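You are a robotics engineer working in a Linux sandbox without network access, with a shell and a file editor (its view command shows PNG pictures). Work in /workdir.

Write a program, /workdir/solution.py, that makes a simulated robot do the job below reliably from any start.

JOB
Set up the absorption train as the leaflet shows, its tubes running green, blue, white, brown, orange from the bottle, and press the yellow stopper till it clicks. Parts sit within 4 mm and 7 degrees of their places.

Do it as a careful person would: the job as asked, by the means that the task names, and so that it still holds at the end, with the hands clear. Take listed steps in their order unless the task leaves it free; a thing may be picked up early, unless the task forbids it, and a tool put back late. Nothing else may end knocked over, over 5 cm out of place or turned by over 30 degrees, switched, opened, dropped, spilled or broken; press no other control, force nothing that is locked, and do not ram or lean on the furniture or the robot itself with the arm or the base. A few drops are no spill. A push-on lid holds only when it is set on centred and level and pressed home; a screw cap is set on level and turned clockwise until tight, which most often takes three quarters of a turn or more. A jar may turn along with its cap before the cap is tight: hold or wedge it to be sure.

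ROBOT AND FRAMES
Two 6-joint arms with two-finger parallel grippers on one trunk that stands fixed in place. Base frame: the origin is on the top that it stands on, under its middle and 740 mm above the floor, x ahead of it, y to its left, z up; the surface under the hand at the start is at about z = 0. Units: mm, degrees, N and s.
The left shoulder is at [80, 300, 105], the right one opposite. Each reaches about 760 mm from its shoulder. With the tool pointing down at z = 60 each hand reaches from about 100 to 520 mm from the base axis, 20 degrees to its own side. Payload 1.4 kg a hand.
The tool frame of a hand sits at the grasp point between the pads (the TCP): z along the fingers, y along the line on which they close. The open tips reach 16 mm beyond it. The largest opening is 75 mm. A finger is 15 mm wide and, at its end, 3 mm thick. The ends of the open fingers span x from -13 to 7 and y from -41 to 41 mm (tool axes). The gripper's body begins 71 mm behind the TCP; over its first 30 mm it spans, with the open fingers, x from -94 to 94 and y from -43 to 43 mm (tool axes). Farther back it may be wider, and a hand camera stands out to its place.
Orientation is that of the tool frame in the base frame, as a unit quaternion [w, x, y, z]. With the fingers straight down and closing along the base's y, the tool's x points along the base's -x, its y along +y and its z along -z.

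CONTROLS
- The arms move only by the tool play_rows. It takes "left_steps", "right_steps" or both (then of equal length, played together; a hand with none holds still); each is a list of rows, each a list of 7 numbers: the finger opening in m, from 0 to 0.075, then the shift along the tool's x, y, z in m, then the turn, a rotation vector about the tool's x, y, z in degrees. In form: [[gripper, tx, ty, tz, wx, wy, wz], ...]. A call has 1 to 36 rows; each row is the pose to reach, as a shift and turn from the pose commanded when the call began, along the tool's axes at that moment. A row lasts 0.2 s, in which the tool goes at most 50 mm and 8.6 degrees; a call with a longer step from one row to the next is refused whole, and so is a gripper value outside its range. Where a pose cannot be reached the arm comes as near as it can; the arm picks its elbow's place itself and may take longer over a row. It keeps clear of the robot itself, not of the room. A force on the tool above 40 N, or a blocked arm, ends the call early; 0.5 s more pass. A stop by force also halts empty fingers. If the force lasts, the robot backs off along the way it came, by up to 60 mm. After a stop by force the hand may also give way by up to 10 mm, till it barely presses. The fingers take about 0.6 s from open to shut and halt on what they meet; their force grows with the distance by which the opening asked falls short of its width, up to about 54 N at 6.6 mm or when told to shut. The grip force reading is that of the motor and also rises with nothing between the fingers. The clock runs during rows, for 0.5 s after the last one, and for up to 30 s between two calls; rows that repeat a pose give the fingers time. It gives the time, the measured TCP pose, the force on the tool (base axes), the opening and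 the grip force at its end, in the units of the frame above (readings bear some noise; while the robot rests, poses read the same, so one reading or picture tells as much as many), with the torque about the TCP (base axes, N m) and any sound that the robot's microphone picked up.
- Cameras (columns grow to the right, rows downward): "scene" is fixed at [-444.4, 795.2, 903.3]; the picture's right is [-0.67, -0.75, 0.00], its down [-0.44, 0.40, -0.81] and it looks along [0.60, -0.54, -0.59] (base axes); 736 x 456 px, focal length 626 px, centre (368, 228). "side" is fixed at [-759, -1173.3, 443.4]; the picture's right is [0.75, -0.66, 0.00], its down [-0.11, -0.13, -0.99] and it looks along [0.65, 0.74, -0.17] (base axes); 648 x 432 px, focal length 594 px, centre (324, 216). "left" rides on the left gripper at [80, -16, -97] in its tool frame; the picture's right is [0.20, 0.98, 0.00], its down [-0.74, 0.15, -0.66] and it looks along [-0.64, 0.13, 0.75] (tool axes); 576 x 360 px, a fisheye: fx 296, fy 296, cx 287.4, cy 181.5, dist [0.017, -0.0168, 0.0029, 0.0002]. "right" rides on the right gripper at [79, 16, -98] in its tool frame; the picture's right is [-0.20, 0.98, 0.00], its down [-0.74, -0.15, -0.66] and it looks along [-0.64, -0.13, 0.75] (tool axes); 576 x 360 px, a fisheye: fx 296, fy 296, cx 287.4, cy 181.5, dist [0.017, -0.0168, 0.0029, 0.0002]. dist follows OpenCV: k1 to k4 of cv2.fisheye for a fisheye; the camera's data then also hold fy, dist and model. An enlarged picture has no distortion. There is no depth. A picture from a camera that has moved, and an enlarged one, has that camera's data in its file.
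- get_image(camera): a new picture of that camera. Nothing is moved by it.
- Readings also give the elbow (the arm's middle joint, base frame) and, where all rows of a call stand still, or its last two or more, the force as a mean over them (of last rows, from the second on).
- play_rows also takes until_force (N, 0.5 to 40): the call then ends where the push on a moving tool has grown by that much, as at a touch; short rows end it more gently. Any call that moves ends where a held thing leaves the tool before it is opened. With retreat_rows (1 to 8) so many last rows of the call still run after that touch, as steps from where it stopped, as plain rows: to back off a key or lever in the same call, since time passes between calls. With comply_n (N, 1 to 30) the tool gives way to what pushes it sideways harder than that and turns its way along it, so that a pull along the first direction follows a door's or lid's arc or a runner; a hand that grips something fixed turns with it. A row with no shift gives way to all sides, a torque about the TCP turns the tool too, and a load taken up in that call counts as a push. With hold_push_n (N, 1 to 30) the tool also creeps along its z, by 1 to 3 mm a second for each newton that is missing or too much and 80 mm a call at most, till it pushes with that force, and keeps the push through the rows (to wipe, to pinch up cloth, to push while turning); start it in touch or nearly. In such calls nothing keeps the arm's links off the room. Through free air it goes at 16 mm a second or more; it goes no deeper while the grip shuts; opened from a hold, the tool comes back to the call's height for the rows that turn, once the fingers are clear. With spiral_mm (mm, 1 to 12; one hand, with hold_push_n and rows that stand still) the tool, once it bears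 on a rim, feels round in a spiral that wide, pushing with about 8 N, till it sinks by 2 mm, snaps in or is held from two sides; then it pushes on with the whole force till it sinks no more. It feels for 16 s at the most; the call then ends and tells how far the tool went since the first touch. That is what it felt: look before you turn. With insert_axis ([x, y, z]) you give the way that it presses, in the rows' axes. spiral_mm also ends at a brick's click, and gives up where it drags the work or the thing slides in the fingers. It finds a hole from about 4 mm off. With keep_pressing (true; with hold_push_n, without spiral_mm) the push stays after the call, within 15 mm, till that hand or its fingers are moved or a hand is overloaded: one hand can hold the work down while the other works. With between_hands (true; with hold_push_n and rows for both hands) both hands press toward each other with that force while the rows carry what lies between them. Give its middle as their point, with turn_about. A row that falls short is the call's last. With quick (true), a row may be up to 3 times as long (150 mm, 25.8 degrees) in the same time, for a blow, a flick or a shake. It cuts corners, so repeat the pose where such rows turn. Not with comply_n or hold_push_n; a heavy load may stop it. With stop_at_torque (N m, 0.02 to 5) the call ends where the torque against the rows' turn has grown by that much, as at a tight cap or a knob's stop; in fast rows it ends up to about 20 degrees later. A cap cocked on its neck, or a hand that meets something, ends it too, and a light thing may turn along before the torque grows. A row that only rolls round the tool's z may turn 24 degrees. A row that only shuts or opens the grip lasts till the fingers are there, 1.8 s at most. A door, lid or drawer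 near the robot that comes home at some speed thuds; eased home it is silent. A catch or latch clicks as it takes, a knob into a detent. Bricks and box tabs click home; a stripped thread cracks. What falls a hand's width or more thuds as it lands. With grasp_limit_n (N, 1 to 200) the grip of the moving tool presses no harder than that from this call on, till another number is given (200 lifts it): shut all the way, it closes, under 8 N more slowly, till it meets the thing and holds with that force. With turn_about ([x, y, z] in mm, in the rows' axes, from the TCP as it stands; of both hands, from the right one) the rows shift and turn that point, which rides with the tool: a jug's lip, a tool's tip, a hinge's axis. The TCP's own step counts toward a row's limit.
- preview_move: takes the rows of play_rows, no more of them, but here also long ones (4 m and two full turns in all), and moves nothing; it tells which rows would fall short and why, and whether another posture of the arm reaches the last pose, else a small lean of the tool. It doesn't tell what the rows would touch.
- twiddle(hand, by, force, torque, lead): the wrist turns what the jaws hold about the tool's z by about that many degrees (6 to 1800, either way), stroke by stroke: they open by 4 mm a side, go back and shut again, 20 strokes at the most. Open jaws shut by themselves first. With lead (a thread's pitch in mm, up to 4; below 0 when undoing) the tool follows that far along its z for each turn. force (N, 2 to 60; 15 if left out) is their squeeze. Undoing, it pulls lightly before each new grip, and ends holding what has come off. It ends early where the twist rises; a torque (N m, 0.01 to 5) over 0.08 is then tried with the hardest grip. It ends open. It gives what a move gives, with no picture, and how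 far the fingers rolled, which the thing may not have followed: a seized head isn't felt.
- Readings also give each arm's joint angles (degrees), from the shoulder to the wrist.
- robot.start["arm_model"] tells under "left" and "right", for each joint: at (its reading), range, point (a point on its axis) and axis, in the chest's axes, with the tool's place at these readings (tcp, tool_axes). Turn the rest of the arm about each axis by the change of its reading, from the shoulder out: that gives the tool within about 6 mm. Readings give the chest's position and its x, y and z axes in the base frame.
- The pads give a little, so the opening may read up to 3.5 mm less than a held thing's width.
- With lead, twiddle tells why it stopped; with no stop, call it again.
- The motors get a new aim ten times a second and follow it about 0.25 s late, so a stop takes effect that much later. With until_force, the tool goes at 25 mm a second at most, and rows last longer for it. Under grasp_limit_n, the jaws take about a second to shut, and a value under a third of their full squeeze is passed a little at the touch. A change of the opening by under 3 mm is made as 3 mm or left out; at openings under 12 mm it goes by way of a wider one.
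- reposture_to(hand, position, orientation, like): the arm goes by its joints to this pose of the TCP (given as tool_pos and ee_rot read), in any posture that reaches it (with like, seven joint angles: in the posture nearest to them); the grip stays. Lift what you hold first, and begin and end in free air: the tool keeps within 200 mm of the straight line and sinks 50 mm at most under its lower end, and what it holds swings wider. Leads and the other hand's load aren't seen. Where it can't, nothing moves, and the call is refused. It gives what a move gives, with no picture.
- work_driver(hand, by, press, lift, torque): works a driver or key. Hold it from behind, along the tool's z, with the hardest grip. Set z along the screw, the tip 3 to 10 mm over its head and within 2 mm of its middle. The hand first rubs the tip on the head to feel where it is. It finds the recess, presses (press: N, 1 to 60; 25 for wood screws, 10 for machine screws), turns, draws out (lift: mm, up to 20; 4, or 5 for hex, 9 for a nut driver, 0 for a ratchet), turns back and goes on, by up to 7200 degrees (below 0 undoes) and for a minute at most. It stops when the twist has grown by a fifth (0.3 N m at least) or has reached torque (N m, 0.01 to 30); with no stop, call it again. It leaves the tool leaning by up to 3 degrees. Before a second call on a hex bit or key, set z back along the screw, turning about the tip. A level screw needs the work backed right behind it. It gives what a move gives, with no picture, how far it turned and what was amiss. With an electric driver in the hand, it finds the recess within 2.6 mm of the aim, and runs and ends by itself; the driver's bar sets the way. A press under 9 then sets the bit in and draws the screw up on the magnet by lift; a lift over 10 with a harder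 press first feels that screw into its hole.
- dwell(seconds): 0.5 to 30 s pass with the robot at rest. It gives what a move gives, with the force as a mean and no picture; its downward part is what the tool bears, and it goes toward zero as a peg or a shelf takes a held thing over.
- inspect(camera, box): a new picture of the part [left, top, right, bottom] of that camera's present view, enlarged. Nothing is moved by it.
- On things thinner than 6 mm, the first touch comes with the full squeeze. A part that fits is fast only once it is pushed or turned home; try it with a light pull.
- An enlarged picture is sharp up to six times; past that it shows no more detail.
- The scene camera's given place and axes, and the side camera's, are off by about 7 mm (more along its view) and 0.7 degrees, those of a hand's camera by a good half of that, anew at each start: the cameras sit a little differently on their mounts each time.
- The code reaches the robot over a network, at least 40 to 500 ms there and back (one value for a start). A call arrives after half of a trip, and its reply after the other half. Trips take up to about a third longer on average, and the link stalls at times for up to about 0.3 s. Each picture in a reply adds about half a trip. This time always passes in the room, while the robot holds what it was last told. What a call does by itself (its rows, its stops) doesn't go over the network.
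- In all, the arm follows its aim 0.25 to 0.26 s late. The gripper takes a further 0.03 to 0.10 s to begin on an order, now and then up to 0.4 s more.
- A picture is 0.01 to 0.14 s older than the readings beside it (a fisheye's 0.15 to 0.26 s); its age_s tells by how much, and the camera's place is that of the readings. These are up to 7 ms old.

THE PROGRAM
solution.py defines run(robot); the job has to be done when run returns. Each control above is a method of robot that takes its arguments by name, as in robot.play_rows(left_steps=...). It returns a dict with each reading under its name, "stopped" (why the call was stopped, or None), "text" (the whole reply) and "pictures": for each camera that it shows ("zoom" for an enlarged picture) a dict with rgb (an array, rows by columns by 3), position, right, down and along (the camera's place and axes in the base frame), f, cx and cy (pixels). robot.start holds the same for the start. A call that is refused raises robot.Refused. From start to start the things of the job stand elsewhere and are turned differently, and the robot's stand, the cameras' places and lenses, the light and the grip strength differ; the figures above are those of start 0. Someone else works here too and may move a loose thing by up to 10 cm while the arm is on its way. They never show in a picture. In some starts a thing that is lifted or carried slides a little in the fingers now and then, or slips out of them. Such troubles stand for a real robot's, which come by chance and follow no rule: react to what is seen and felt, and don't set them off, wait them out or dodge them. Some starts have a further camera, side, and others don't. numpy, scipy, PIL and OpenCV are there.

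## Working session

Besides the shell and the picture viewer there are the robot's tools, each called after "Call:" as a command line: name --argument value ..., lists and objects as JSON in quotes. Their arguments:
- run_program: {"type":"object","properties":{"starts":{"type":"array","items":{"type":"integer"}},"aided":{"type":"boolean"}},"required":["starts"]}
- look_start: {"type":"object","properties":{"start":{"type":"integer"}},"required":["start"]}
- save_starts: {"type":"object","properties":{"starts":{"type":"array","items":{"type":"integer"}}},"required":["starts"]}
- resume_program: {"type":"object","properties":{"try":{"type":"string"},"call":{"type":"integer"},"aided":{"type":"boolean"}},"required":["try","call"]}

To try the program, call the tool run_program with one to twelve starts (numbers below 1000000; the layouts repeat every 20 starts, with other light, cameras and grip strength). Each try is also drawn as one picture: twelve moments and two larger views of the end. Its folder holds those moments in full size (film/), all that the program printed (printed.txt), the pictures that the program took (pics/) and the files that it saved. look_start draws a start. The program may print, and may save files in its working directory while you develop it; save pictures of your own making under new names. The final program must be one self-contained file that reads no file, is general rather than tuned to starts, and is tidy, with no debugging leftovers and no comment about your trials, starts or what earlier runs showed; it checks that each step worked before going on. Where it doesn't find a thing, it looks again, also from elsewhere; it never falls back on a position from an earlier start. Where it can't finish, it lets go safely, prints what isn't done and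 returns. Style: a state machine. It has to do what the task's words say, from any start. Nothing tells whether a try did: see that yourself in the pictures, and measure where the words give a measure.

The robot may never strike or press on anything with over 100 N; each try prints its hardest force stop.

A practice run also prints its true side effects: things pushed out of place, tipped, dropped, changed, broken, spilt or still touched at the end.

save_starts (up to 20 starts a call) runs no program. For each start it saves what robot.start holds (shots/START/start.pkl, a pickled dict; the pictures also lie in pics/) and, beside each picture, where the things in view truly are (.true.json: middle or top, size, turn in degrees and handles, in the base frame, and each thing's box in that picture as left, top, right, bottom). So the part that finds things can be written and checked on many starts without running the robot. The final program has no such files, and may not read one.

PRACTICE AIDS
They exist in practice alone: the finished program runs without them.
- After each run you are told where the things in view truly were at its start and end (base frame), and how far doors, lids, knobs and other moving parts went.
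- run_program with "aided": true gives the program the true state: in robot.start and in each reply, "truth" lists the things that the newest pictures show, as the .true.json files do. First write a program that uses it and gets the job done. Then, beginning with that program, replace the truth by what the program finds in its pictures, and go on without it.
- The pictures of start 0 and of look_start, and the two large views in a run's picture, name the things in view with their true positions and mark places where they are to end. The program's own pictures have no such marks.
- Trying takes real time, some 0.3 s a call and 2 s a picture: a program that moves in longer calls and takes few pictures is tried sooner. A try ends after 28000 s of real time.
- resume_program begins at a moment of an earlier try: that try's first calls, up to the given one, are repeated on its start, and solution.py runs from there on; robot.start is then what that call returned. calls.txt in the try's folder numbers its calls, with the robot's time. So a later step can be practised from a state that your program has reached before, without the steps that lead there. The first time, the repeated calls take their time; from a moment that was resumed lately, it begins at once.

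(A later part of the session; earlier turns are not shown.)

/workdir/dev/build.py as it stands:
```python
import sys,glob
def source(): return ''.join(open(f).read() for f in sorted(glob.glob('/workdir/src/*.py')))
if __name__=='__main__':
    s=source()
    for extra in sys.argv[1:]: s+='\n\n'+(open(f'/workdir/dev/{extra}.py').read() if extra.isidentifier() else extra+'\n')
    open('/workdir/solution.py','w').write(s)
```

```bash
cd /workdir && cat src/f_planning.py src/g_motion.py
```

```text
# ----------------------------------------------------------------- planning

HOVER = 30.0            # height over a grasp from which the hand comes down, and to which it withdraws
BOTTLE_HOVER = 50.0     # the same for the bottle, whose necks stand between the fingers
HARDEST_PRESS = 32
CLEAR = 12.0            # a gap that the arms' errors don't close
ENTRY = 15.0            # height over a seat's mouth to which a part is carried


class Trouble(Exception):
    """A step didn't work out."""


class Space:
    """The free space over the bench."""

    AMPLE = 22.0

    def __init__(self, world, ignored=None):
        standing = [thing for thing in world.things if {ignored, *world.arms}.isdisjoint(thing.lineage())]
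        self.tree = cKDTree(np.vstack([TRUNK_SKIN] + [thing.skin() for thing in standing]))
        self.floor = world.unknown_below

    def clearance(self, tools, points):
        """For each tool pose, how far the points that ride with the tool keep from everything."""
        placed = apply(tools, points)
        distance = self.tree.query(placed, distance_upper_bound=self.AMPLE)[0]
        return np.minimum(np.minimum(distance, placed[..., 2] - self.floor).min(-1), self.AMPLE)


def scattered(arm, start, goal, count):
    """Poses above and around the joints' way, some of them leaning outward, which lets the arm reach higher."""
    first, last = arm.chain.solve(np.array([start, goal]))[0]
    places = arm.chain.forward(first + RANDOM.uniform(-0.3, 1.3, (count, 1)).clip(0, 1) * (last - first))[0]
    scatter = RANDOM.choice((0, 0.4, 1, 1), (count, 1))
    shifts = np.c_[RANDOM.uniform((-130, -80), (130, 80), (count, 2)) * scatter, 150 * RANDOM.random(count) ** 1.5]
    leans = unit(np.cross(places[:, :3, 3] - arm.chain.foot, UP)) * RANDOM.uniform(-10, 25, (count, 1)).clip(0)
    steps = np.c_[shifts, leans] * np.linspace(0.45, 1.15, count)[:, None]
    return [displaced(place, step) for place, step in zip(places, steps)]


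def find_way(arm, goal, space, points, margin):
    """The corners of a clear way that the arm can go, or None.  Two trees of ways grow till they meet.

    Near its ends the way may keep less than the margin; a wider margin also has to be gained more steeply.
    """
    ends = np.array([arm.place(), goal])
    tight, cramped = np.minimum(space.clearance(ends, points), 0.55 * margin), np.maximum(arm.readings_for(ends)[1], -1)

    def free(poses):
        distances = norm(poses[:, None, :3, 3] - ends[:, :3, 3], axis=2)
        need = np.minimum((tight + (margin / 35) ** 2 * distances).min(1), margin) - 2.5
        good = arm.readings_for(poses)[1] > np.minimum((cramped + 0.03 * distances).min(1), 2) - 1
        good[good] = space.clearance(poses[good], points) > need[good]
        return good

    def linked(a, b):
        path = between(a, b, 11, 5)
        return norm(difference(a, b)[3:]) < 150 and free(path[::4]).all() and free(path).all()

    def nearest(tree, place):
        return min(tree, key=lambda branch: norm(branch[-1][:3, 3] - place[:3, 3]))

    if linked(*ends):
        return [goal]
    trees = [[ends[0]]], [[goal]]
    aims = np.array(scattered(arm, *ends, 700))
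    for aim in aims[free(aims)]:
        branches = [nearest(tree, aim) for tree in trees]
        links = [linked(branch[-1], aim) for branch in branches]
        if all(links):
            way, corners = [ends[0]], branches[0][1:] + [aim] + branches[1][::-1]
            while corners:
                farthest = next((k for k in range(len(corners) - 1, 0, -1) if linked(way[-1], corners[k])), 0)
                way, corners = way + [corners[farthest]], corners[farthest + 1:]
            return way[1:]
        for tree, branch, link in zip(trees, branches, links):
            tree += [branch + [aim]] * int(link)
    return None


def viewpoints(arm, points, space, earlier):
    """Tool poses that show the points beyond the fingertips, unlike the earlier eyes did.  The best come first."""
    spot, hull = points.mean(0), arm.hull(arm.opening)
    low, high = (arm.chain.limits + (8, -8)).T

    def costs(tools):
        eyes = tools @ arm.eye()
        pixels = arm.fisheye.pixels(apply(inv(eyes), points))
        shown = arm.fisheye.inside(pixels, 8) & (pixels[..., 1] < 0.56 * arm.fisheye.size[1])
        sides = eyes[:, :3, 3] - spot
        total = 25 * (1 - shown.mean(1)) + 0.015 * norm(pixels.mean(1) - arm.fisheye.middle * (1, 0.6), axis=1)
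        total += 0.025 * np.abs(norm(sides, axis=1) - 220) + 0.15 * np.abs(angle(sides, UP) - 45)
        total += 0.025 * norm(log(inv(arm.place()) @ tools)[:, 3:], axis=1)
        total += np.maximum(0, angle(tools[:, :3, 2], -UP) - 55) + np.maximum(0, space.floor + 50 - tools[:, 2, 3])
        total += np.maximum(0, 170 - norm(tools[:, :2, 3] - arm.chain.foot[:2], axis=1))
        return total + sum(0.25 * np.maximum(0, 40 - angle(sides, eye - spot)) for eye in earlier[-3:])

    angles = RANDOM.uniform(low, high, (8000, 6))
    angles = angles[np.argsort(costs(arm.chain.forward(angles)[0]))[:60]]
    for stride in (15, 10, 7, 5):
        tried = (angles[:, None] + stride * RANDOM.normal(size=(60, 30, 6)) * (np.arange(30) > 0)[:, None])
        tried = tried.clip(low, high)
        angles = tried[np.arange(60), costs(arm.chain.forward(np.vstack(tried))[0]).reshape(60, 30).argmin(1)]
    tools = arm.chain.forward(angles)[0]
    tools = tools[np.argsort(costs(tools))]
    return tools[(arm.readings_for(tools)[1] > 2) & (space.clearance(tools, hull) > 15)]


SLIDE = np.array([8, 0, 8, 0, 8, 0])    # how far a part may slide along the pads, in tool axes


class Grip:
    """A way to hold a part: the point held, its width, the spot on the pads, and the hand's directions.

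    What is held is round about the axis, so the hand may be swung about it.  A part whose weight lies off that
    axis may roll between the pads by some degrees.
    """

    def __init__(self, point, width, pad, azimuths, tilts, cost=0.0, axis=UP, swing=0.0, roll=9.0):
        self.point, self.width, self.opening = np.array(point, float), width, min(width + 16, WIDE_OPEN)
        self.roll = shift(*point) @ turn(*0.01 * roll * np.array(axis)) @ shift(*-self.point)
        options, held = list(itertools.product(azimuths, tilts)), shift(*point) @ turn(*swing * np.array(axis))
        self.tools = np.array([held @ pointing(*option) @ shift(*-np.array(pad)) for option in options])
        self.costs = np.array([cost + 0.1 * tilt for _, tilt in options])

    def slides(self, held):
        """What the part, held so, may do between the pads: steps in its own frame of one standard deviation each."""
        return log(np.array([*inv(held) @ exp(0.01 * np.diag(SLIDE)) @ held, self.roll])) / 0.01


AROUND = np.arange(0, 360, 7.5)
SOCKET_GRIPS = [Grip((0, side * NECK, HEIGHT - 7), 21, (0, 0, 4), AROUND[:24] + half, range(25, 56, 5), 3 * far)
                for side in (-1, 1) for half in (0, 180) for far in [(side > 0) == (half == 0)]]
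GRIPS = {
    TUBE: SOCKET_GRIPS,
    BOTTLE: SOCKET_GRIPS + [Grip((0, 0, 86), 40, (0, 0, 0), (90, 270), np.arange(0, 41, 2.5), -12),
                            Grip((0, 0, 86), 62, (0, 0, 0), (0, 180), np.arange(0, 41, 2.5), -6)],
    BRIDGE: [Grip((0, 0, 44), 13, (-3, 0, 2), (0, 180), tilts, cost + 0.5 * abs(swing), (1, 0, 0), swing)
             for tilts, cost in ((np.arange(35, 61, 1.25), 0), (range(15, 35, 4), 8)) for swing in range(-18, 19, 6)],
    GUARD: [Grip((0, 0, 62), 18, (0, 0, 4), AROUND, range(30, 71, 5), roll=0)],
    FUNNEL: [Grip((0, 0, 70), 34, (0, 0, 2), AROUND, range(30, 66, 5), roll=0)],
    STOPPER: [Grip((0, 0, 23), 18, (2, 0, 10), AROUND, np.arange(30, 66, 2.5), roll=0)],
}


def raised(place, heights):
    return np.array([shift(z=height) @ place for height in heights])


def hidden_share(arm, world, tool, points):
    """The share of the points (base frame) that the arm's camera can't see from this tool pose."""
    back = inv(tool @ arm.eye())
    screens = [(back @ thing.place(), [piece for piece in thing.shape.pieces if piece.hides]) for thing in world.things]
    points = apply(back, points)
    return 1 - (world.unhidden(points, screens) & arm.fisheye.inside(arm.fisheye.pixels(points))).mean()


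class Grasp:
    """An arm, a grip, the tool's pose in the part's frame, and the part's turn on its seat."""

    def __init__(self, arm, grip, tool, flip, cost):
        self.arm, self.grip, self.tool, self.flip, self.cost = arm, grip, tool, flip, cost


def give(arm, reads):
    """How far the command must run ahead of the tool for the hardest press; endless if the joints don't allow it."""
    angles = arm.chain.bearing(arm.chain.solve(reads)[0], HARDEST_PRESS)
    distance = norm((arm.chain.forward(angles)[0] - reads)[:, :3, 3], axis=1)
    return np.where(arm.chain.room(angles) > 0, distance, np.inf)


def choose_grasp(world, part, lift, seat, usual, pressing=False, whim=0):
    """The best grasp that is in reach and clear at both ends and keeps the seat in view, or None.

    Chance adds up to whim to each grasp's cost, so that a step that has failed is tried another way.
    """
    space, options = Space(world, part), []
    for arm, grip, half_turns in itertools.product(world.arms, GRIPS[part.shape], (0, 1)[:1 + (part.shape is BRIDGE)]):
        flip = turn(z=180 * half_turns)
        stations = raised(part.place(), (0, HOVER, lift))
        if not pressing:
            stations = np.vstack([stations, raised(seat.place() @ flip, (0, HOVER, seat.depth + ENTRY))])
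        tools = stations @ grip.tools[:, None]
        outward = (tools[:, :, :2, 2] * unit(tools[:, :, :2, 3] - arm.chain.foot[:2])).sum(-1)
        near = np.flatnonzero(outward.min(1) > -0.3)
        if len(near):
            reads, rooms = arm.readings_for(tools[near].reshape(-1, 4, 4))
            rooms = rooms.reshape(len(near), -1).min(1)
            costs = grip.costs[near] + np.interp(rooms, (0, 3, 9), (9, 3, 0)) + 4 * half_turns + 2 * (arm is not usual)
            costs += RANDOM.uniform(0, whim, len(costs))
            if pressing:
                costs += 0.1 * give(arm, reads[::len(stations)])
            options += [(Grasp(arm, grip, grip.tools[i], flip, cost), tools[i])
                        for i, room, cost in zip(near, rooms, costs) if room > 0 and cost < np.inf]
    best = None
    for grasp, tools in sorted(options, key=lambda option: option[0].cost):
        if best and grasp.cost > best.cost:
            break
        clearance = space.clearance(tools, grasp.arm.hull(grasp.grip.opening)).min()
        if clearance > 2:
            grasp.cost += np.interp(clearance, (2, 4, 11), (14, 5.6, 0))
            if not pressing:
                blind = 10 if seat.holder.shape is RACK else 20     # the rack shows even where its slot doesn't
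                hidden = hidden_share(grasp.arm, world, tools[-1], seat.rims())
                grasp.cost += np.interp(hidden, (0, 0.7, 1), (0, 7, blind))
            best = grasp if best is None or grasp.cost < best.cost else best
    return best


# --------------------------------------------------------- moving and looking

class Hands:
    """Moves the arms to true poses and takes pictures into the world model."""

    def __init__(self, robot):
        self.robot = robot
        self.left, self.right = Arm(robot.start, "left"), Arm(robot.start, "right")
        self.world = World([self.left, self.right])
        self.heard = ""

    def play(self, arm, commands, **options):
        """Command the poses row by row.  Gives whether the arm got through them."""
        for first in range(0, len(commands), 36):
            part = np.array(commands[first:first + 36])
            steps = log(inv(arm.command) @ part) / (1000, 1000, 1000, 1, 1, 1)
            rows = np.c_[np.full(len(part), arm.opening / 1000), steps].tolist()
            reply = self.robot.play_rows(**{arm.name + "_steps": rows}, **options)
            arm.take(reply)
            self.world.arm_moved(arm)
            self.heard = reply.get("heard", "")
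            if reply["stopped"] or any("out of reach" in key for key in reply):
                arm.command = arm.read
                return False
            arm.command = part[-1]
        return True

    def set_opening(self, arm, opening, **options):
        arm.opening = opening
        self.play(arm, [arm.command] * 3, **options)

    def rest(self, arm):
        """Wait till the arm has stopped swinging."""
        for _ in range(4):
            if not arm.still:
                before = arm.read
                self.play(arm, [arm.command])
                arm.still = norm(difference(before, arm.read)[:3]) < 1

    def move_freely(self, arm, commands):
        """Play a move that should meet nothing, and give way if it does.  Gives whether the arm got through."""
        if not self.play(arm, commands):
            return False
        if norm((difference(arm.read, arm.command) - arm.lead)[:3]) > 24:
            arm.lead = np.zeros(6)
            self.play(arm, between(arm.command, arm.read, 20, 5))
            raise Trouble(f"the {arm.name} arm was held back")
        self.rest(arm)
        arm.learn_lead()
        return True

    @staticmethod
    def rows_to(arm, goals, stride, swing, ease=0):
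        """The poses to command for the tool to go straight from goal to goal."""
        commands = [arm.command]
        for read in arm.readings_for(np.array(goals))[0]:
            commands += list(between(commands[-1], displaced(read, arm.lead), stride, swing, ease))
        return commands[1:]

    def riders(self, arm):
        """Points on the hand and on what it holds, in the tool's frame."""
        held = [apply(inv(arm.place()), thing.skin()) for thing in self.world.things if arm in thing.lineage()]
        return np.vstack([arm.hull(max(arm.width, arm.opening))] + held)[::2]

    def first_clear(self, arm, tools):
        """The index of the first tool pose that is in reach and clear of everything, or else of the clearest."""
        clearance = Space(self.world).clearance(tools, self.riders(arm))
        return np.where(arm.readings_for(tools)[1] > -1, np.minimum(clearance, CLEAR), -np.inf).argmax()

    def get_clear(self, arm):
        """Raise the hand as far as it takes for it and what it holds to be clear of everything."""
        tools = raised(arm.place(), range(0, 101, 10))
        index = self.first_clear(arm, tools)
        if index:
            self.glide(arm, tools[index])

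    def travel(self, arm, goal):
        """Go to the goal by a clear way."""
        ways = (find_way(arm, goal, Space(self.world), self.riders(arm), margin) for margin in (22, 16, 11))
        way = next(filter(None, ways), None)
        if way is None:
            raise Trouble(f"no clear way for the {arm.name} arm")
        commands = self.rows_to(arm, way, 32, 7, ease=2)
        if not self.move_freely(arm, commands + commands[-1:]) and norm(difference(arm.place(), goal)[:3]) > 10:
            raise Trouble(f"the {arm.name} arm was stopped on its way")

    def guide(self, arm, goals, stride=8):
        """Command the tool straight from goal to goal.  What it meets holds it back, as on a spring."""
        return self.play(arm, self.rows_to(arm, goals, stride, 3))

    def glide(self, arm, goal):
        """Go straight to the goal through free air."""
        self.move_freely(arm, self.rows_to(arm, between(arm.place(), goal, 14, 2.5, ease=2), 20, 3))

    def settle(self, arm, goal, tip=np.eye(4), within=1.0, rounds=5):
        """Work the joints' friction out, till the point tip on the tool is where the goal puts it."""
        for _ in range(rounds):
            miss = difference(arm.place() @ tip, goal @ tip)
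            if norm(miss[:3]) < within and norm(miss[3:]) < within:
                return
            self.glide(arm, goal)

    def press(self, arm):
        """Bear straight down, harder and harder, till something snaps home.  Gives whether it did."""
        start, trim = arm.read, np.zeros(6)
        angles = arm.chain.solve(start[None])[0]
        for force in range(6, HARDEST_PRESS + 1, 2):
            command = arm.chain.forward(arm.chain.bearing(angles, force) + trim)[0][0]
            through = self.play(arm, list(between(arm.command, command, 10, 3)) + [command])
            snapped = "snap" in self.heard or "click" in self.heard
            if snapped or not through:
                break
            upright = displaced(start, np.r_[0, 0, arm.read[2, 3] - start[2, 3], 0, 0, 0])
            solved = arm.chain.solve(np.array([upright, arm.read]))[0]
            trim += 0.6 * (solved[0] - solved[1])
        self.play(arm, between(arm.command, shift(z=-5) @ start, 10, 3))
        return snapped

    def picture(self, arm, focus=None):
        """A picture of the hand's camera, enlarged round the points focus (base frame) if they allow it."""
        self.rest(arm)
        if focus is not None:
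            pixels = arm.fisheye.pixels(apply(inv(arm.place() @ arm.eye()), focus)).clip(0, arm.fisheye.size)
            side = int(np.clip(np.ptp(pixels, axis=0).max() + 40, 150, arm.fisheye.size[1] - 2))
            corner = ((pixels.min(0) + pixels.max(0) - side) / 2).clip(1, arm.fisheye.size - side - 1).astype(int)
            box = [*corner.tolist(), *(corner + side).tolist()]
            return Shot(self.robot.inspect(camera=arm.name, box=box)["pictures"]["zoom"])
        return Shot(self.robot.get_image(camera=arm.name)["pictures"][arm.name])

    def look(self, arm, things, focus=None):
        """Take a picture and fit the things to it.  Gives the picture and those things that showed."""
        shot = self.picture(arm, focus)
        return shot, [thing for thing in things if self.world.locate(arm, shot, thing)]

    def sight_fingers(self, arm, shot):
        """Find the camera's place on the hand from the fingertips."""
        arm.fingers.shape = Fingers(arm.width)
        return self.world.locate(arm, shot, arm.fingers, least=0.6)
```

```bash
cd /workdir && python3 dev/build.py && python3 -m py_compile solution.py && wc -l solution.py && grep -n -i -E "open\(|pickle|truth\"|\[\"truth|debug|imwrite|savez|start [0-9]" solution.py; python3 -m pyflakes solution.py 2>&1 | head; md5sum solution.py; cp solution.py tmp/solution_clean_v11.py
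```

```text
1602 solution.py
python3.13: No module named pyflakes
7a518dcef87e7f57f82f465741fa9a88  solution.py
```

Call:
run_program --starts '[160,161,162,163,164,165,166,167,168,169]'

```text
start 160: the program ran to its end; ended at 950 s after 600 calls; force stops 0; side effects: none; picture: runs/060_start160/film.png
truly, at the start (base frame, mm): absorption rack middle [319.0, 65.0, 41.0], turned -92.0 degrees; two-necked bottle middle [265.0, 389.0, 64.0], turned -88.0 degrees; green absorption tube middle [388.0, 348.0, 63.0], turned -88.0 degrees; blue absorption tube middle [382.0, 486.0, 63.0], turned -88.0 degrees; white absorption tube middle [390.0, 302.0, 63.0], turned -88.0 degrees; brown absorption tube middle [384.0, 440.0, 63.0], turned -88.0 degrees; orange absorption tube middle [386.0, 394.0, 63.0], turned -88.0 degrees; glass bridge middle [270.0, -202.0, 30.0], turned -90.0 degrees; glass bridge middle [270.0, -318.0, 30.0], turned -90.0 degrees; glass bridge middle [330.0, -202.0, 30.0], turned -90.0 degrees; glass bridge middle [330.0, -318.0, 30.0], turned -90.0 degrees; glass bridge middle [390.0, -202.0, 30.0], turned -90.0 degrees; guard tube middle [450.0, -310.0, 49.0], turned -90.0 degrees; dropping funnel middle [450.0, -210.0, 57.0], turned -90.0 degrees; funnel stopper middle [390.0, -318.0, 21.0], turned 90.0 degrees; bridge tray middle [355.0, -260.0, 9.0], turned -90.0 degrees
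truly, at the end (base frame, mm): absorption rack middle [319.0, 65.0, 41.0], turned -92.0 degrees; two-necked bottle middle [324.0, 190.0, 77.0], turned -92.0 degrees; green absorption tube middle [322.0, 140.0, 76.0], turned -92.0 degrees; blue absorption tube middle [319.0, 90.0, 76.0], turned -92.0 degrees; white absorption tube middle [318.0, 40.0, 76.0], turned -92.0 degrees; brown absorption tube middle [316.0, -10.0, 76.0], turned -92.0 degrees; orange absorption tube middle [314.0, -60.0, 76.0], turned -92.0 degrees; glass bridge middle [304.0, 166.0, 150.0], turned -93.0 degrees; glass bridge middle [338.0, 115.0, 151.0], turned 86.0 degrees; glass bridge middle [299.0, 66.0, 150.0], turned -89.0 degrees; glass bridge middle [337.0, 14.0, 150.0], turned -92.0 degrees; glass bridge middle [297.0, -33.0, 151.0], turned -92.0 degrees; guard tube middle [335.0, -58.0, 169.0], turned -95.0 degrees; dropping funnel middle [344.0, 189.0, 177.0], turned -93.0 degrees; funnel stopper middle [344.0, 189.0, 233.0], turned 90.0 degrees; absorption tube tray middle [335.0, 392.0, 27.0], turned -88.0 degrees

start 161: the program ran to its end; ended at 820 s after 571 calls; force stops 0; side effects: none; picture: runs/060_start161/film.png
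truly, at the start (base frame, mm): absorption rack middle [318.0, 67.0, 41.0], turned -94.0 degrees; two-necked bottle middle [283.0, 376.0, 64.0], turned -89.0 degrees; green absorption tube middle [404.0, 332.0, 63.0], turned -89.0 degrees; blue absorption tube middle [403.0, 470.0, 63.0], turned -89.0 degrees; white absorption tube middle [405.0, 286.0, 63.0], turned -89.0 degrees; brown absorption tube middle [403.0, 423.0, 63.0], turned -89.0 degrees; orange absorption tube middle [404.0, 378.0, 63.0], turned -89.0 degrees; glass bridge middle [264.0, -199.0, 30.0], turned -88.0 degrees; glass bridge middle [268.0, -315.0, 30.0], turned -88.0 degrees; glass bridge middle [324.0, -198.0, 30.0], turned -88.0 degrees; glass bridge middle [328.0, -313.0, 30.0], turned -88.0 degrees; glass bridge middle [384.0, -196.0, 30.0], turned -88.0 degrees; guard tube middle [447.0, -302.0, 49.0], turned -88.0 degrees; dropping funnel middle [444.0, -202.0, 57.0], turned -88.0 degrees; funnel stopper middle [388.0, -312.0, 21.0], turned 92.0 degrees; bridge tray middle [351.0, -255.0, 9.0], turned -88.0 degrees
truly, at the end (base frame, mm): absorption rack middle [318.0, 67.0, 41.0], turned -94.0 degrees; two-necked bottle middle [326.0, 192.0, 77.0], turned -93.0 degrees; green absorption tube middle [323.0, 142.0, 76.0], turned -94.0 degrees; blue absorption tube middle [320.0, 92.0, 76.0], turned -94.0 degrees; white absorption tube middle [317.0, 42.0, 76.0], turned -94.0 degrees; brown absorption tube middle [313.0, -8.0, 76.0], turned -94.0 degrees; orange absorption tube middle [310.0, -58.0, 76.0], turned -94.0 degrees; glass bridge middle [306.0, 168.0, 150.0], turned -93.0 degrees; glass bridge middle [341.0, 116.0, 150.0], turned 86.0 degrees; glass bridge middle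 [300.0, 69.0, 150.0], turned -93.0 degrees; glass bridge middle [335.0, 15.0, 150.0], turned -94.0 degrees; glass bridge middle [293.0, -32.0, 151.0], turned -93.0 degrees; guard tube middle [330.0, -58.0, 169.0], turned -94.0 degrees; dropping funnel middle [346.0, 191.0, 177.0], turned -92.0 degrees; funnel stopper middle [346.0, 191.0, 233.0], turned 85.0 degrees; absorption tube tray middle [353.0, 377.0, 27.0], turned -89.0 degrees

start 162: the program ran to its end; ended at 795 s after 599 calls; force stops 0; side effects: none; picture: runs/060_start162/film.png
truly, at the start (base frame, mm): absorption rack middle [298.0, 64.0, 41.0], turned -92.0 degrees; two-necked bottle middle [281.0, 399.0, 64.0], turned -93.0 degrees; green absorption tube middle [400.0, 348.0, 63.0], turned -93.0 degrees; blue absorption tube middle [407.0, 485.0, 63.0], turned -93.0 degrees; white absorption tube middle [398.0, 302.0, 63.0], turned -93.0 degrees; brown absorption tube middle [405.0, 439.0, 63.0], turned -93.0 degrees; orange absorption tube middle [402.0, 393.0, 63.0], turned -93.0 degrees; glass bridge middle [270.0, -202.0, 30.0], turned -90.0 degrees; glass bridge middle [270.0, -318.0, 30.0], turned -90.0 degrees; glass bridge middle [330.0, -202.0, 30.0], turned -90.0 degrees; glass bridge middle [330.0, -318.0, 30.0], turned -90.0 degrees; glass bridge middle [390.0, -202.0, 30.0], turned -90.0 degrees; guard tube middle [450.0, -310.0, 49.0], turned -90.0 degrees; dropping funnel middle [450.0, -210.0, 57.0], turned -90.0 degrees; funnel stopper middle [390.0, -318.0, 21.0], turned 90.0 degrees; bridge tray middle [355.0, -260.0, 9.0], turned -90.0 degrees
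truly, at the end (base frame, mm): absorption rack middle [298.0, 64.0, 41.0], turned -92.0 degrees; two-necked bottle middle [301.0, 189.0, 77.0], turned -92.0 degrees; green absorption tube middle [300.0, 139.0, 76.0], turned -92.0 degrees; blue absorption tube middle [299.0, 89.0, 76.0], turned -92.0 degrees; white absorption tube middle [297.0, 39.0, 76.0], turned -91.0 degrees; brown absorption tube middle [296.0, -11.0, 76.0], turned -92.0 degrees; orange absorption tube middle [295.0, -61.0, 76.0], turned -92.0 degrees; glass bridge middle [282.0, 164.0, 150.0], turned -92.0 degrees; glass bridge middle [318.0, 113.0, 151.0], turned 90.0 degrees; glass bridge middle [279.0, 64.0, 150.0], turned -91.0 degrees; glass bridge middle [316.0, 14.0, 150.0], turned -91.0 degrees; glass bridge middle [277.0, -34.0, 151.0], turned -90.0 degrees; guard tube middle [316.0, -59.0, 169.0], turned -89.0 degrees; dropping funnel middle [321.0, 188.0, 177.0], turned -91.0 degrees; funnel stopper middle [321.0, 188.0, 233.0], turned 87.0 degrees; absorption tube tray middle [351.0, 396.0, 27.0], turned -93.0 degrees
insert: the bottle-green bridge doesn't go in

start 163: the program ran to its end; ended at 880 s after 597 calls; force stops 0; side effects: none; picture: runs/060_start163/film.png
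truly, at the start (base frame, mm): absorption rack middle [269.0, 64.0, 41.0], turned -93.0 degrees; two-necked bottle middle [223.0, 401.0, 64.0], turned -94.0 degrees; green absorption tube middle [340.0, 346.0, 63.0], turned -94.0 degrees; blue absorption tube middle [350.0, 484.0, 63.0], turned -94.0 degrees; white absorption tube middle [337.0, 301.0, 63.0], turned -94.0 degrees; brown absorption tube middle [347.0, 437.0, 63.0], turned -94.0 degrees; orange absorption tube middle [343.0, 392.0, 63.0], turned -94.0 degrees; glass bridge middle [220.0, -202.0, 30.0], turned -90.0 degrees; glass bridge middle [220.0, -318.0, 30.0], turned -90.0 degrees; glass bridge middle [280.0, -202.0, 30.0], turned -90.0 degrees; glass bridge middle [280.0, -318.0, 30.0], turned -90.0 degrees; glass bridge middle [340.0, -202.0, 30.0], turned -90.0 degrees; guard tube middle [400.0, -310.0, 49.0], turned -90.0 degrees; dropping funnel middle [400.0, -210.0, 57.0], turned -90.0 degrees; funnel stopper middle [340.0, -318.0, 21.0], turned 90.0 degrees; bridge tray middle [305.0, -260.0, 9.0], turned -90.0 degrees
truly, at the end (base frame, mm): absorption rack middle [269.0, 64.0, 41.0], turned -93.0 degrees; two-necked bottle middle [275.0, 189.0, 77.0], turned -93.0 degrees; green absorption tube middle [272.0, 139.0, 76.0], turned -93.0 degrees; blue absorption tube middle [270.0, 89.0, 76.0], turned -93.0 degrees; white absorption tube middle [268.0, 39.0, 76.0], turned -93.0 degrees; brown absorption tube middle [265.0, -11.0, 76.0], turned -93.0 degrees; orange absorption tube middle [263.0, -61.0, 76.0], turned -93.0 degrees; glass bridge middle [255.0, 165.0, 150.0], turned -93.0 degrees; glass bridge middle [291.0, 113.0, 150.0], turned 88.0 degrees; glass bridge middle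 [251.0, 65.0, 151.0], turned -93.0 degrees; glass bridge middle [286.0, 14.0, 150.0], turned 87.0 degrees; glass bridge middle [246.0, -34.0, 151.0], turned -93.0 degrees; guard tube middle [284.0, -59.0, 169.0], turned -91.0 degrees; dropping funnel middle [294.0, 188.0, 177.0], turned -91.0 degrees; funnel stopper middle [294.0, 188.0, 233.0], turned 88.0 degrees; absorption tube tray middle [292.0, 396.0, 27.0], turned -94.0 degrees
lift: the orange tube isn't in the hand

start 164: the program ran to its end; ended at 819 s after 552 calls; force stops 0; side effects: none; picture: runs/060_start164/film.png
truly, at the start (base frame, mm): absorption rack middle [264.0, 55.0, 41.0], turned -90.0 degrees; two-necked bottle middle [222.0, 375.0, 64.0], turned -88.0 degrees; green absorption tube middle [344.0, 333.0, 63.0], turned -88.0 degrees; blue absorption tube middle [341.0, 471.0, 63.0], turned -88.0 degrees; white absorption tube middle [345.0, 287.0, 63.0], turned -88.0 degrees; brown absorption tube middle [342.0, 424.0, 63.0], turned -88.0 degrees; orange absorption tube middle [343.0, 378.0, 63.0], turned -88.0 degrees; glass bridge middle [220.0, -202.0, 30.0], turned -90.0 degrees; glass bridge middle [220.0, -318.0, 30.0], turned -90.0 degrees; glass bridge middle [280.0, -202.0, 30.0], turned -90.0 degrees; glass bridge middle [280.0, -318.0, 30.0], turned -90.0 degrees; glass bridge middle [340.0, -202.0, 30.0], turned -90.0 degrees; guard tube middle [400.0, -310.0, 49.0], turned -90.0 degrees; dropping funnel middle [400.0, -210.0, 57.0], turned -90.0 degrees; funnel stopper middle [340.0, -318.0, 21.0], turned 90.0 degrees; bridge tray middle [305.0, -260.0, 9.0], turned -90.0 degrees
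truly, at the end (base frame, mm): absorption rack middle [264.0, 55.0, 41.0], turned -90.0 degrees; two-necked bottle middle [263.0, 180.0, 77.0], turned -90.0 degrees; green absorption tube middle [263.0, 130.0, 76.0], turned -89.0 degrees; blue absorption tube middle [264.0, 80.0, 76.0], turned -89.0 degrees; white absorption tube middle [265.0, 30.0, 76.0], turned -90.0 degrees; brown absorption tube middle [265.0, -20.0, 76.0], turned -90.0 degrees; orange absorption tube middle [265.0, -69.0, 76.0], turned -90.0 degrees; glass bridge middle [244.0, 155.0, 150.0], turned -90.0 degrees; glass bridge middle [282.0, 106.0, 150.0], turned 90.0 degrees; glass bridge middle [245.0, 56.0, 150.0], turned -88.0 degrees; glass bridge middle [285.0, 5.0, 150.0], turned -90.0 degrees; glass bridge middle [247.0, -44.0, 151.0], turned -90.0 degrees; guard tube middle [286.0, -68.0, 169.0], turned -87.0 degrees; dropping funnel middle [282.0, 180.0, 177.0], turned -89.0 degrees; funnel stopper middle [282.0, 180.0, 233.0], turned 92.0 degrees; absorption tube tray middle [292.0, 377.0, 27.0], turned -88.0 degrees

start 165: the program ran to its end; ended at 888 s after 595 calls; force stops 0; side effects: none; picture: runs/060_start165/film.png
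truly, at the start (base frame, mm): absorption rack middle [252.0, 16.0, 41.0], turned -92.0 degrees; two-necked bottle middle [231.0, 332.0, 64.0], turned -90.0 degrees; green absorption tube middle [352.0, 286.0, 63.0], turned -90.0 degrees; blue absorption tube middle [353.0, 424.0, 63.0], turned -90.0 degrees; white absorption tube middle [352.0, 240.0, 63.0], turned -90.0 degrees; brown absorption tube middle [353.0, 377.0, 63.0], turned -90.0 degrees; orange absorption tube middle [352.0, 332.0, 63.0], turned -90.0 degrees; glass bridge middle [220.0, -252.0, 30.0], turned -90.0 degrees; glass bridge middle [220.0, -368.0, 30.0], turned -90.0 degrees; glass bridge middle [280.0, -252.0, 30.0], turned -90.0 degrees; glass bridge middle [280.0, -368.0, 30.0], turned -90.0 degrees; glass bridge middle [340.0, -252.0, 30.0], turned -90.0 degrees; guard tube middle [400.0, -360.0, 49.0], turned -90.0 degrees; dropping funnel middle [400.0, -260.0, 57.0], turned -90.0 degrees; funnel stopper middle [340.0, -368.0, 21.0], turned 90.0 degrees; absorption tube tray middle [301.0, 332.0, 27.0], turned -90.0 degrees
truly, at the end (base frame, mm): absorption rack middle [252.0, 16.0, 41.0], turned -92.0 degrees; two-necked bottle middle [257.0, 141.0, 77.0], turned -92.0 degrees; green absorption tube middle [255.0, 91.0, 76.0], turned -92.0 degrees; blue absorption tube middle [253.0, 40.0, 76.0], turned -92.0 degrees; white absorption tube middle [251.0, -10.0, 76.0], turned -92.0 degrees; brown absorption tube middle [249.0, -59.0, 76.0], turned -92.0 degrees; orange absorption tube middle [247.0, -109.0, 76.0], turned -92.0 degrees; glass bridge middle [237.0, 116.0, 150.0], turned -93.0 degrees; glass bridge middle [273.0, 65.0, 150.0], turned 88.0 degrees; glass bridge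 middle [234.0, 17.0, 150.0], turned -92.0 degrees; glass bridge middle [270.0, -35.0, 150.0], turned 87.0 degrees; glass bridge middle [230.0, -83.0, 151.0], turned -91.0 degrees; guard tube middle [268.0, -108.0, 169.0], turned -91.0 degrees; dropping funnel middle [276.0, 139.0, 177.0], turned -88.0 degrees; funnel stopper middle [276.0, 139.0, 233.0], turned 90.0 degrees; absorption tube tray middle [301.0, 332.0, 27.0], turned -90.0 degrees

start 166: the program ran to its end; ended at 831 s after 560 calls; force stops 0; side effects: none; picture: runs/060_start166/film.png
truly, at the start (base frame, mm): absorption rack middle [263.0, 101.0, 41.0], turned -94.0 degrees; two-necked bottle middle [239.0, 433.0, 64.0], turned -88.0 degrees; green absorption tube middle [361.0, 390.0, 63.0], turned -88.0 degrees; blue absorption tube middle [357.0, 528.0, 63.0], turned -88.0 degrees; white absorption tube middle [363.0, 344.0, 63.0], turned -88.0 degrees; brown absorption tube middle [359.0, 482.0, 63.0], turned -88.0 degrees; orange absorption tube middle [360.0, 436.0, 63.0], turned -88.0 degrees; glass bridge middle [220.0, -152.0, 30.0], turned -90.0 degrees; glass bridge middle [220.0, -268.0, 30.0], turned -90.0 degrees; glass bridge middle [280.0, -152.0, 30.0], turned -90.0 degrees; glass bridge middle [280.0, -268.0, 30.0], turned -90.0 degrees; glass bridge middle [340.0, -152.0, 30.0], turned -90.0 degrees; guard tube middle [400.0, -260.0, 49.0], turned -90.0 degrees; dropping funnel middle [400.0, -160.0, 57.0], turned -90.0 degrees; funnel stopper middle [340.0, -268.0, 21.0], turned 90.0 degrees; bridge tray middle [305.0, -210.0, 9.0], turned -90.0 degrees
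truly, at the end (base frame, mm): absorption rack middle [263.0, 101.0, 41.0], turned -94.0 degrees; two-necked bottle middle [272.0, 226.0, 77.0], turned -94.0 degrees; green absorption tube middle [268.0, 176.0, 76.0], turned -94.0 degrees; blue absorption tube middle [264.0, 126.0, 76.0], turned -94.0 degrees; white absorption tube middle [261.0, 76.0, 76.0], turned -94.0 degrees; brown absorption tube middle [257.0, 27.0, 76.0], turned -94.0 degrees; orange absorption tube middle [254.0, -23.0, 76.0], turned -94.0 degrees; glass bridge middle [251.0, 202.0, 150.0], turned -95.0 degrees; glass bridge middle [285.0, 150.0, 150.0], turned -95.0 degrees; glass bridge middle [242.0, 102.0, 150.0], turned -94.0 degrees; glass bridge middle [278.0, 50.0, 150.0], turned -95.0 degrees; glass bridge middle [236.0, 4.0, 150.0], turned -92.0 degrees; guard tube middle [273.0, -23.0, 169.0], turned -93.0 degrees; dropping funnel middle [292.0, 224.0, 177.0], turned -96.0 degrees; funnel stopper middle [292.0, 224.0, 233.0], turned 86.0 degrees; absorption tube tray middle [309.0, 435.0, 27.0], turned -88.0 degrees

start 167: the program ran to its end; ended at 778 s after 564 calls; force stops 0; side effects: none; picture: runs/060_start167/film.png
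truly, at the start (base frame, mm): absorption rack middle [268.0, 158.0, 41.0], turned -96.0 degrees; two-necked bottle middle [222.0, 478.0, 64.0], turned -92.0 degrees; green absorption tube middle [342.0, 429.0, 63.0], turned -92.0 degrees; blue absorption tube middle [345.0, 566.0, 63.0], turned -92.0 degrees; white absorption tube middle [340.0, 383.0, 63.0], turned -92.0 degrees; brown absorption tube middle [344.0, 520.0, 63.0], turned -92.0 degrees; orange absorption tube middle [343.0, 474.0, 63.0], turned -92.0 degrees; glass bridge middle [220.0, -102.0, 30.0], turned -90.0 degrees; glass bridge middle [220.0, -218.0, 30.0], turned -90.0 degrees; glass bridge middle [280.0, -102.0, 30.0], turned -90.0 degrees; glass bridge middle [280.0, -218.0, 30.0], turned -90.0 degrees; glass bridge middle [340.0, -102.0, 30.0], turned -90.0 degrees; guard tube middle [400.0, -210.0, 49.0], turned -90.0 degrees; dropping funnel middle [400.0, -110.0, 57.0], turned -90.0 degrees; funnel stopper middle [340.0, -218.0, 21.0], turned 90.0 degrees; bridge tray middle [305.0, -160.0, 9.0], turned -90.0 degrees
truly, at the end (base frame, mm): absorption rack middle [268.0, 158.0, 41.0], turned -96.0 degrees; two-necked bottle middle [281.0, 282.0, 77.0], turned -96.0 degrees; green absorption tube middle [276.0, 233.0, 76.0], turned -96.0 degrees; blue absorption tube middle [270.0, 183.0, 76.0], turned -96.0 degrees; white absorption tube middle [265.0, 133.0, 76.0], turned -96.0 degrees; brown absorption tube middle [260.0, 84.0, 76.0], turned -96.0 degrees; orange absorption tube middle [255.0, 34.0, 76.0], turned -96.0 degrees; glass bridge middle [261.0, 259.0, 150.0], turned -95.0 degrees; glass bridge middle [293.0, 206.0, 150.0], turned -96.0 degrees; glass bridge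 middle [250.0, 160.0, 151.0], turned -97.0 degrees; glass bridge middle [283.0, 107.0, 150.0], turned -96.0 degrees; glass bridge middle [240.0, 62.0, 151.0], turned -96.0 degrees; guard tube middle [276.0, 35.0, 169.0], turned -97.0 degrees; dropping funnel middle [301.0, 280.0, 177.0], turned -97.0 degrees; funnel stopper middle [301.0, 280.0, 233.0], turned 85.0 degrees; absorption tube tray middle [292.0, 476.0, 27.0], turned -92.0 degrees

start 168: the program ran to its end; ended at 884 s after 565 calls; force stops 0; side effects: none; picture: runs/060_start168/film.png
truly, at the start (base frame, mm): absorption rack middle [213.0, -35.0, 41.0], turned -86.0 degrees; two-necked bottle middle [186.0, 289.0, 64.0], turned -91.0 degrees; green absorption tube middle [305.0, 240.0, 63.0], turned -89.0 degrees; blue absorption tube middle [301.0, 378.0, 63.0], turned -88.0 degrees; white absorption tube middle [307.0, 194.0, 63.0], turned -88.0 degrees; brown absorption tube middle [303.0, 332.0, 63.0], turned -88.0 degrees; orange absorption tube middle [302.0, 286.0, 63.0], turned -88.0 degrees; glass bridge middle [170.0, -302.0, 30.0], turned -90.0 degrees; glass bridge middle [170.0, -418.0, 30.0], turned -90.0 degrees; glass bridge middle [230.0, -302.0, 30.0], turned -90.0 degrees; glass bridge middle [230.0, -418.0, 30.0], turned -90.0 degrees; glass bridge middle [290.0, -302.0, 30.0], turned -90.0 degrees; guard tube middle [350.0, -410.0, 49.0], turned -90.0 degrees; dropping funnel middle [350.0, -310.0, 57.0], turned -90.0 degrees; funnel stopper middle [290.0, -418.0, 21.0], turned 90.0 degrees; absorption tube tray middle [253.0, 285.0, 27.0], turned -88.0 degrees
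truly, at the end (base frame, mm): absorption rack middle [213.0, -35.0, 41.0], turned -86.0 degrees; two-necked bottle middle [204.0, 90.0, 77.0], turned -86.0 degrees; green absorption tube middle [208.0, 40.0, 76.0], turned -86.0 degrees; blue absorption tube middle [211.0, -10.0, 76.0], turned -86.0 degrees; white absorption tube middle [215.0, -60.0, 76.0], turned -86.0 degrees; brown absorption tube middle [218.0, -109.0, 76.0], turned -86.0 degrees; orange absorption tube middle [221.0, -159.0, 76.0], turned -86.0 degrees; glass bridge middle [187.0, 64.0, 150.0], turned -87.0 degrees; glass bridge middle [228.0, 17.0, 150.0], turned 94.0 degrees; glass bridge middle [194.0, -36.0, 150.0], turned -85.0 degrees; glass bridge middle [236.0, -83.0, 150.0], turned 94.0 degrees; glass bridge middle [202.0, -135.0, 151.0], turned -85.0 degrees; guard tube middle [243.0, -157.0, 169.0], turned -83.0 degrees; dropping funnel middle [223.0, 91.0, 177.0], turned -82.0 degrees; funnel stopper middle [223.0, 91.0, 233.0], turned 93.0 degrees; bridge tray middle [255.0, -360.0, 9.0], turned -90.0 degrees

start 169: the program ran to its end; ended at 1001 s after 630 calls; force stops 0; side effects: none; picture: runs/060_start169/film.png
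truly, at the start (base frame, mm): absorption rack middle [314.0, 145.0, 41.0], turned -91.0 degrees; two-necked bottle middle [261.0, 494.0, 64.0], turned -90.0 degrees; green absorption tube middle [382.0, 448.0, 63.0], turned -90.0 degrees; blue absorption tube middle [382.0, 586.0, 63.0], turned -90.0 degrees; white absorption tube middle [381.0, 402.0, 63.0], turned -90.0 degrees; brown absorption tube middle [382.0, 540.0, 63.0], turned -90.0 degrees; orange absorption tube middle [382.0, 494.0, 63.0], turned -90.0 degrees; glass bridge middle [269.0, -106.0, 30.0], turned -92.0 degrees; glass bridge middle [265.0, -222.0, 30.0], turned -92.0 degrees; glass bridge middle [329.0, -109.0, 30.0], turned -92.0 degrees; glass bridge middle [325.0, -225.0, 30.0], turned -92.0 degrees; glass bridge middle [389.0, -111.0, 30.0], turned -92.0 degrees; guard tube middle [445.0, -221.0, 49.0], turned -92.0 degrees; dropping funnel middle [449.0, -121.0, 57.0], turned -92.0 degrees; funnel stopper middle [385.0, -227.0, 21.0], turned 88.0 degrees; bridge tray middle [352.0, -167.0, 9.0], turned -92.0 degrees
truly, at the end (base frame, mm): absorption rack middle [314.0, 145.0, 41.0], turned -91.0 degrees; two-necked bottle middle [315.0, 270.0, 77.0], turned -91.0 degrees; green absorption tube middle [314.0, 221.0, 76.0], turned -91.0 degrees; blue absorption tube middle [314.0, 170.0, 76.0], turned -90.0 degrees; white absorption tube middle [313.0, 120.0, 76.0], turned -91.0 degrees; brown absorption tube middle [313.0, 70.0, 76.0], turned -90.0 degrees; orange absorption tube middle [313.0, 20.0, 76.0], turned -91.0 degrees; glass bridge middle [296.0, 246.0, 150.0], turned -91.0 degrees; glass bridge middle [333.0, 195.0, 150.0], turned -90.0 degrees; glass bridge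 middle [294.0, 145.0, 150.0], turned -93.0 degrees; glass bridge middle [332.0, 94.0, 150.0], turned -88.0 degrees; glass bridge middle [294.0, 45.0, 150.0], turned -91.0 degrees; guard tube middle [332.0, 19.0, 169.0], turned -94.0 degrees; dropping funnel middle [335.0, 270.0, 177.0], turned -94.0 degrees; funnel stopper middle [335.0, 270.0, 233.0], turned 88.0 degrees; absorption tube tray middle [331.0, 494.0, 27.0], turned -90.0 degrees
```

```bash
cd /workdir && ls runs/060_start160 runs/060_start160/film | head -40; for s in 160 161 162 163 164 165 166 167 168 169; do echo "== $s"; cat runs/060_start$s/printed.txt; grep -c -i -E "snap|click" runs/060_start$s/calls.txt; done; tail -12 runs/060_start160/calls.txt | cut -c1-200
```

```text
runs/060_start160:
calls.txt
film
film.png
pics
printed.txt
solution.py

runs/060_start160/film:
00_0s.png
01_38s.png
02_74s.png
03_108s.png
04_151s.png
05_215s.png
06_307s.png
07_436s.png
08_606s.png
09_709s.png
10_829s.png
11_950s.png
== 160
0
== 161
0
== 162
insert: the bottle-green bridge doesn't go in
0
== 163
lift: the orange tube isn't in the hand
0
== 164
0
== 165
0
== 166
0
== 167
0
== 168
0
== 169
0
589 933.6 s play_rows
590 934.8 s play_rows
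591 936.1 s play_rows
592 937.3 s play_rows
593 939.4 s play_rows
594 940.4 s play_rows
595 942.1 s play_rows
596 943.9 s play_rows
597 944.9 s play_rows
598 945.3 s inspect
599 949.2 s play_rows
600 950.3 s play_rows
```

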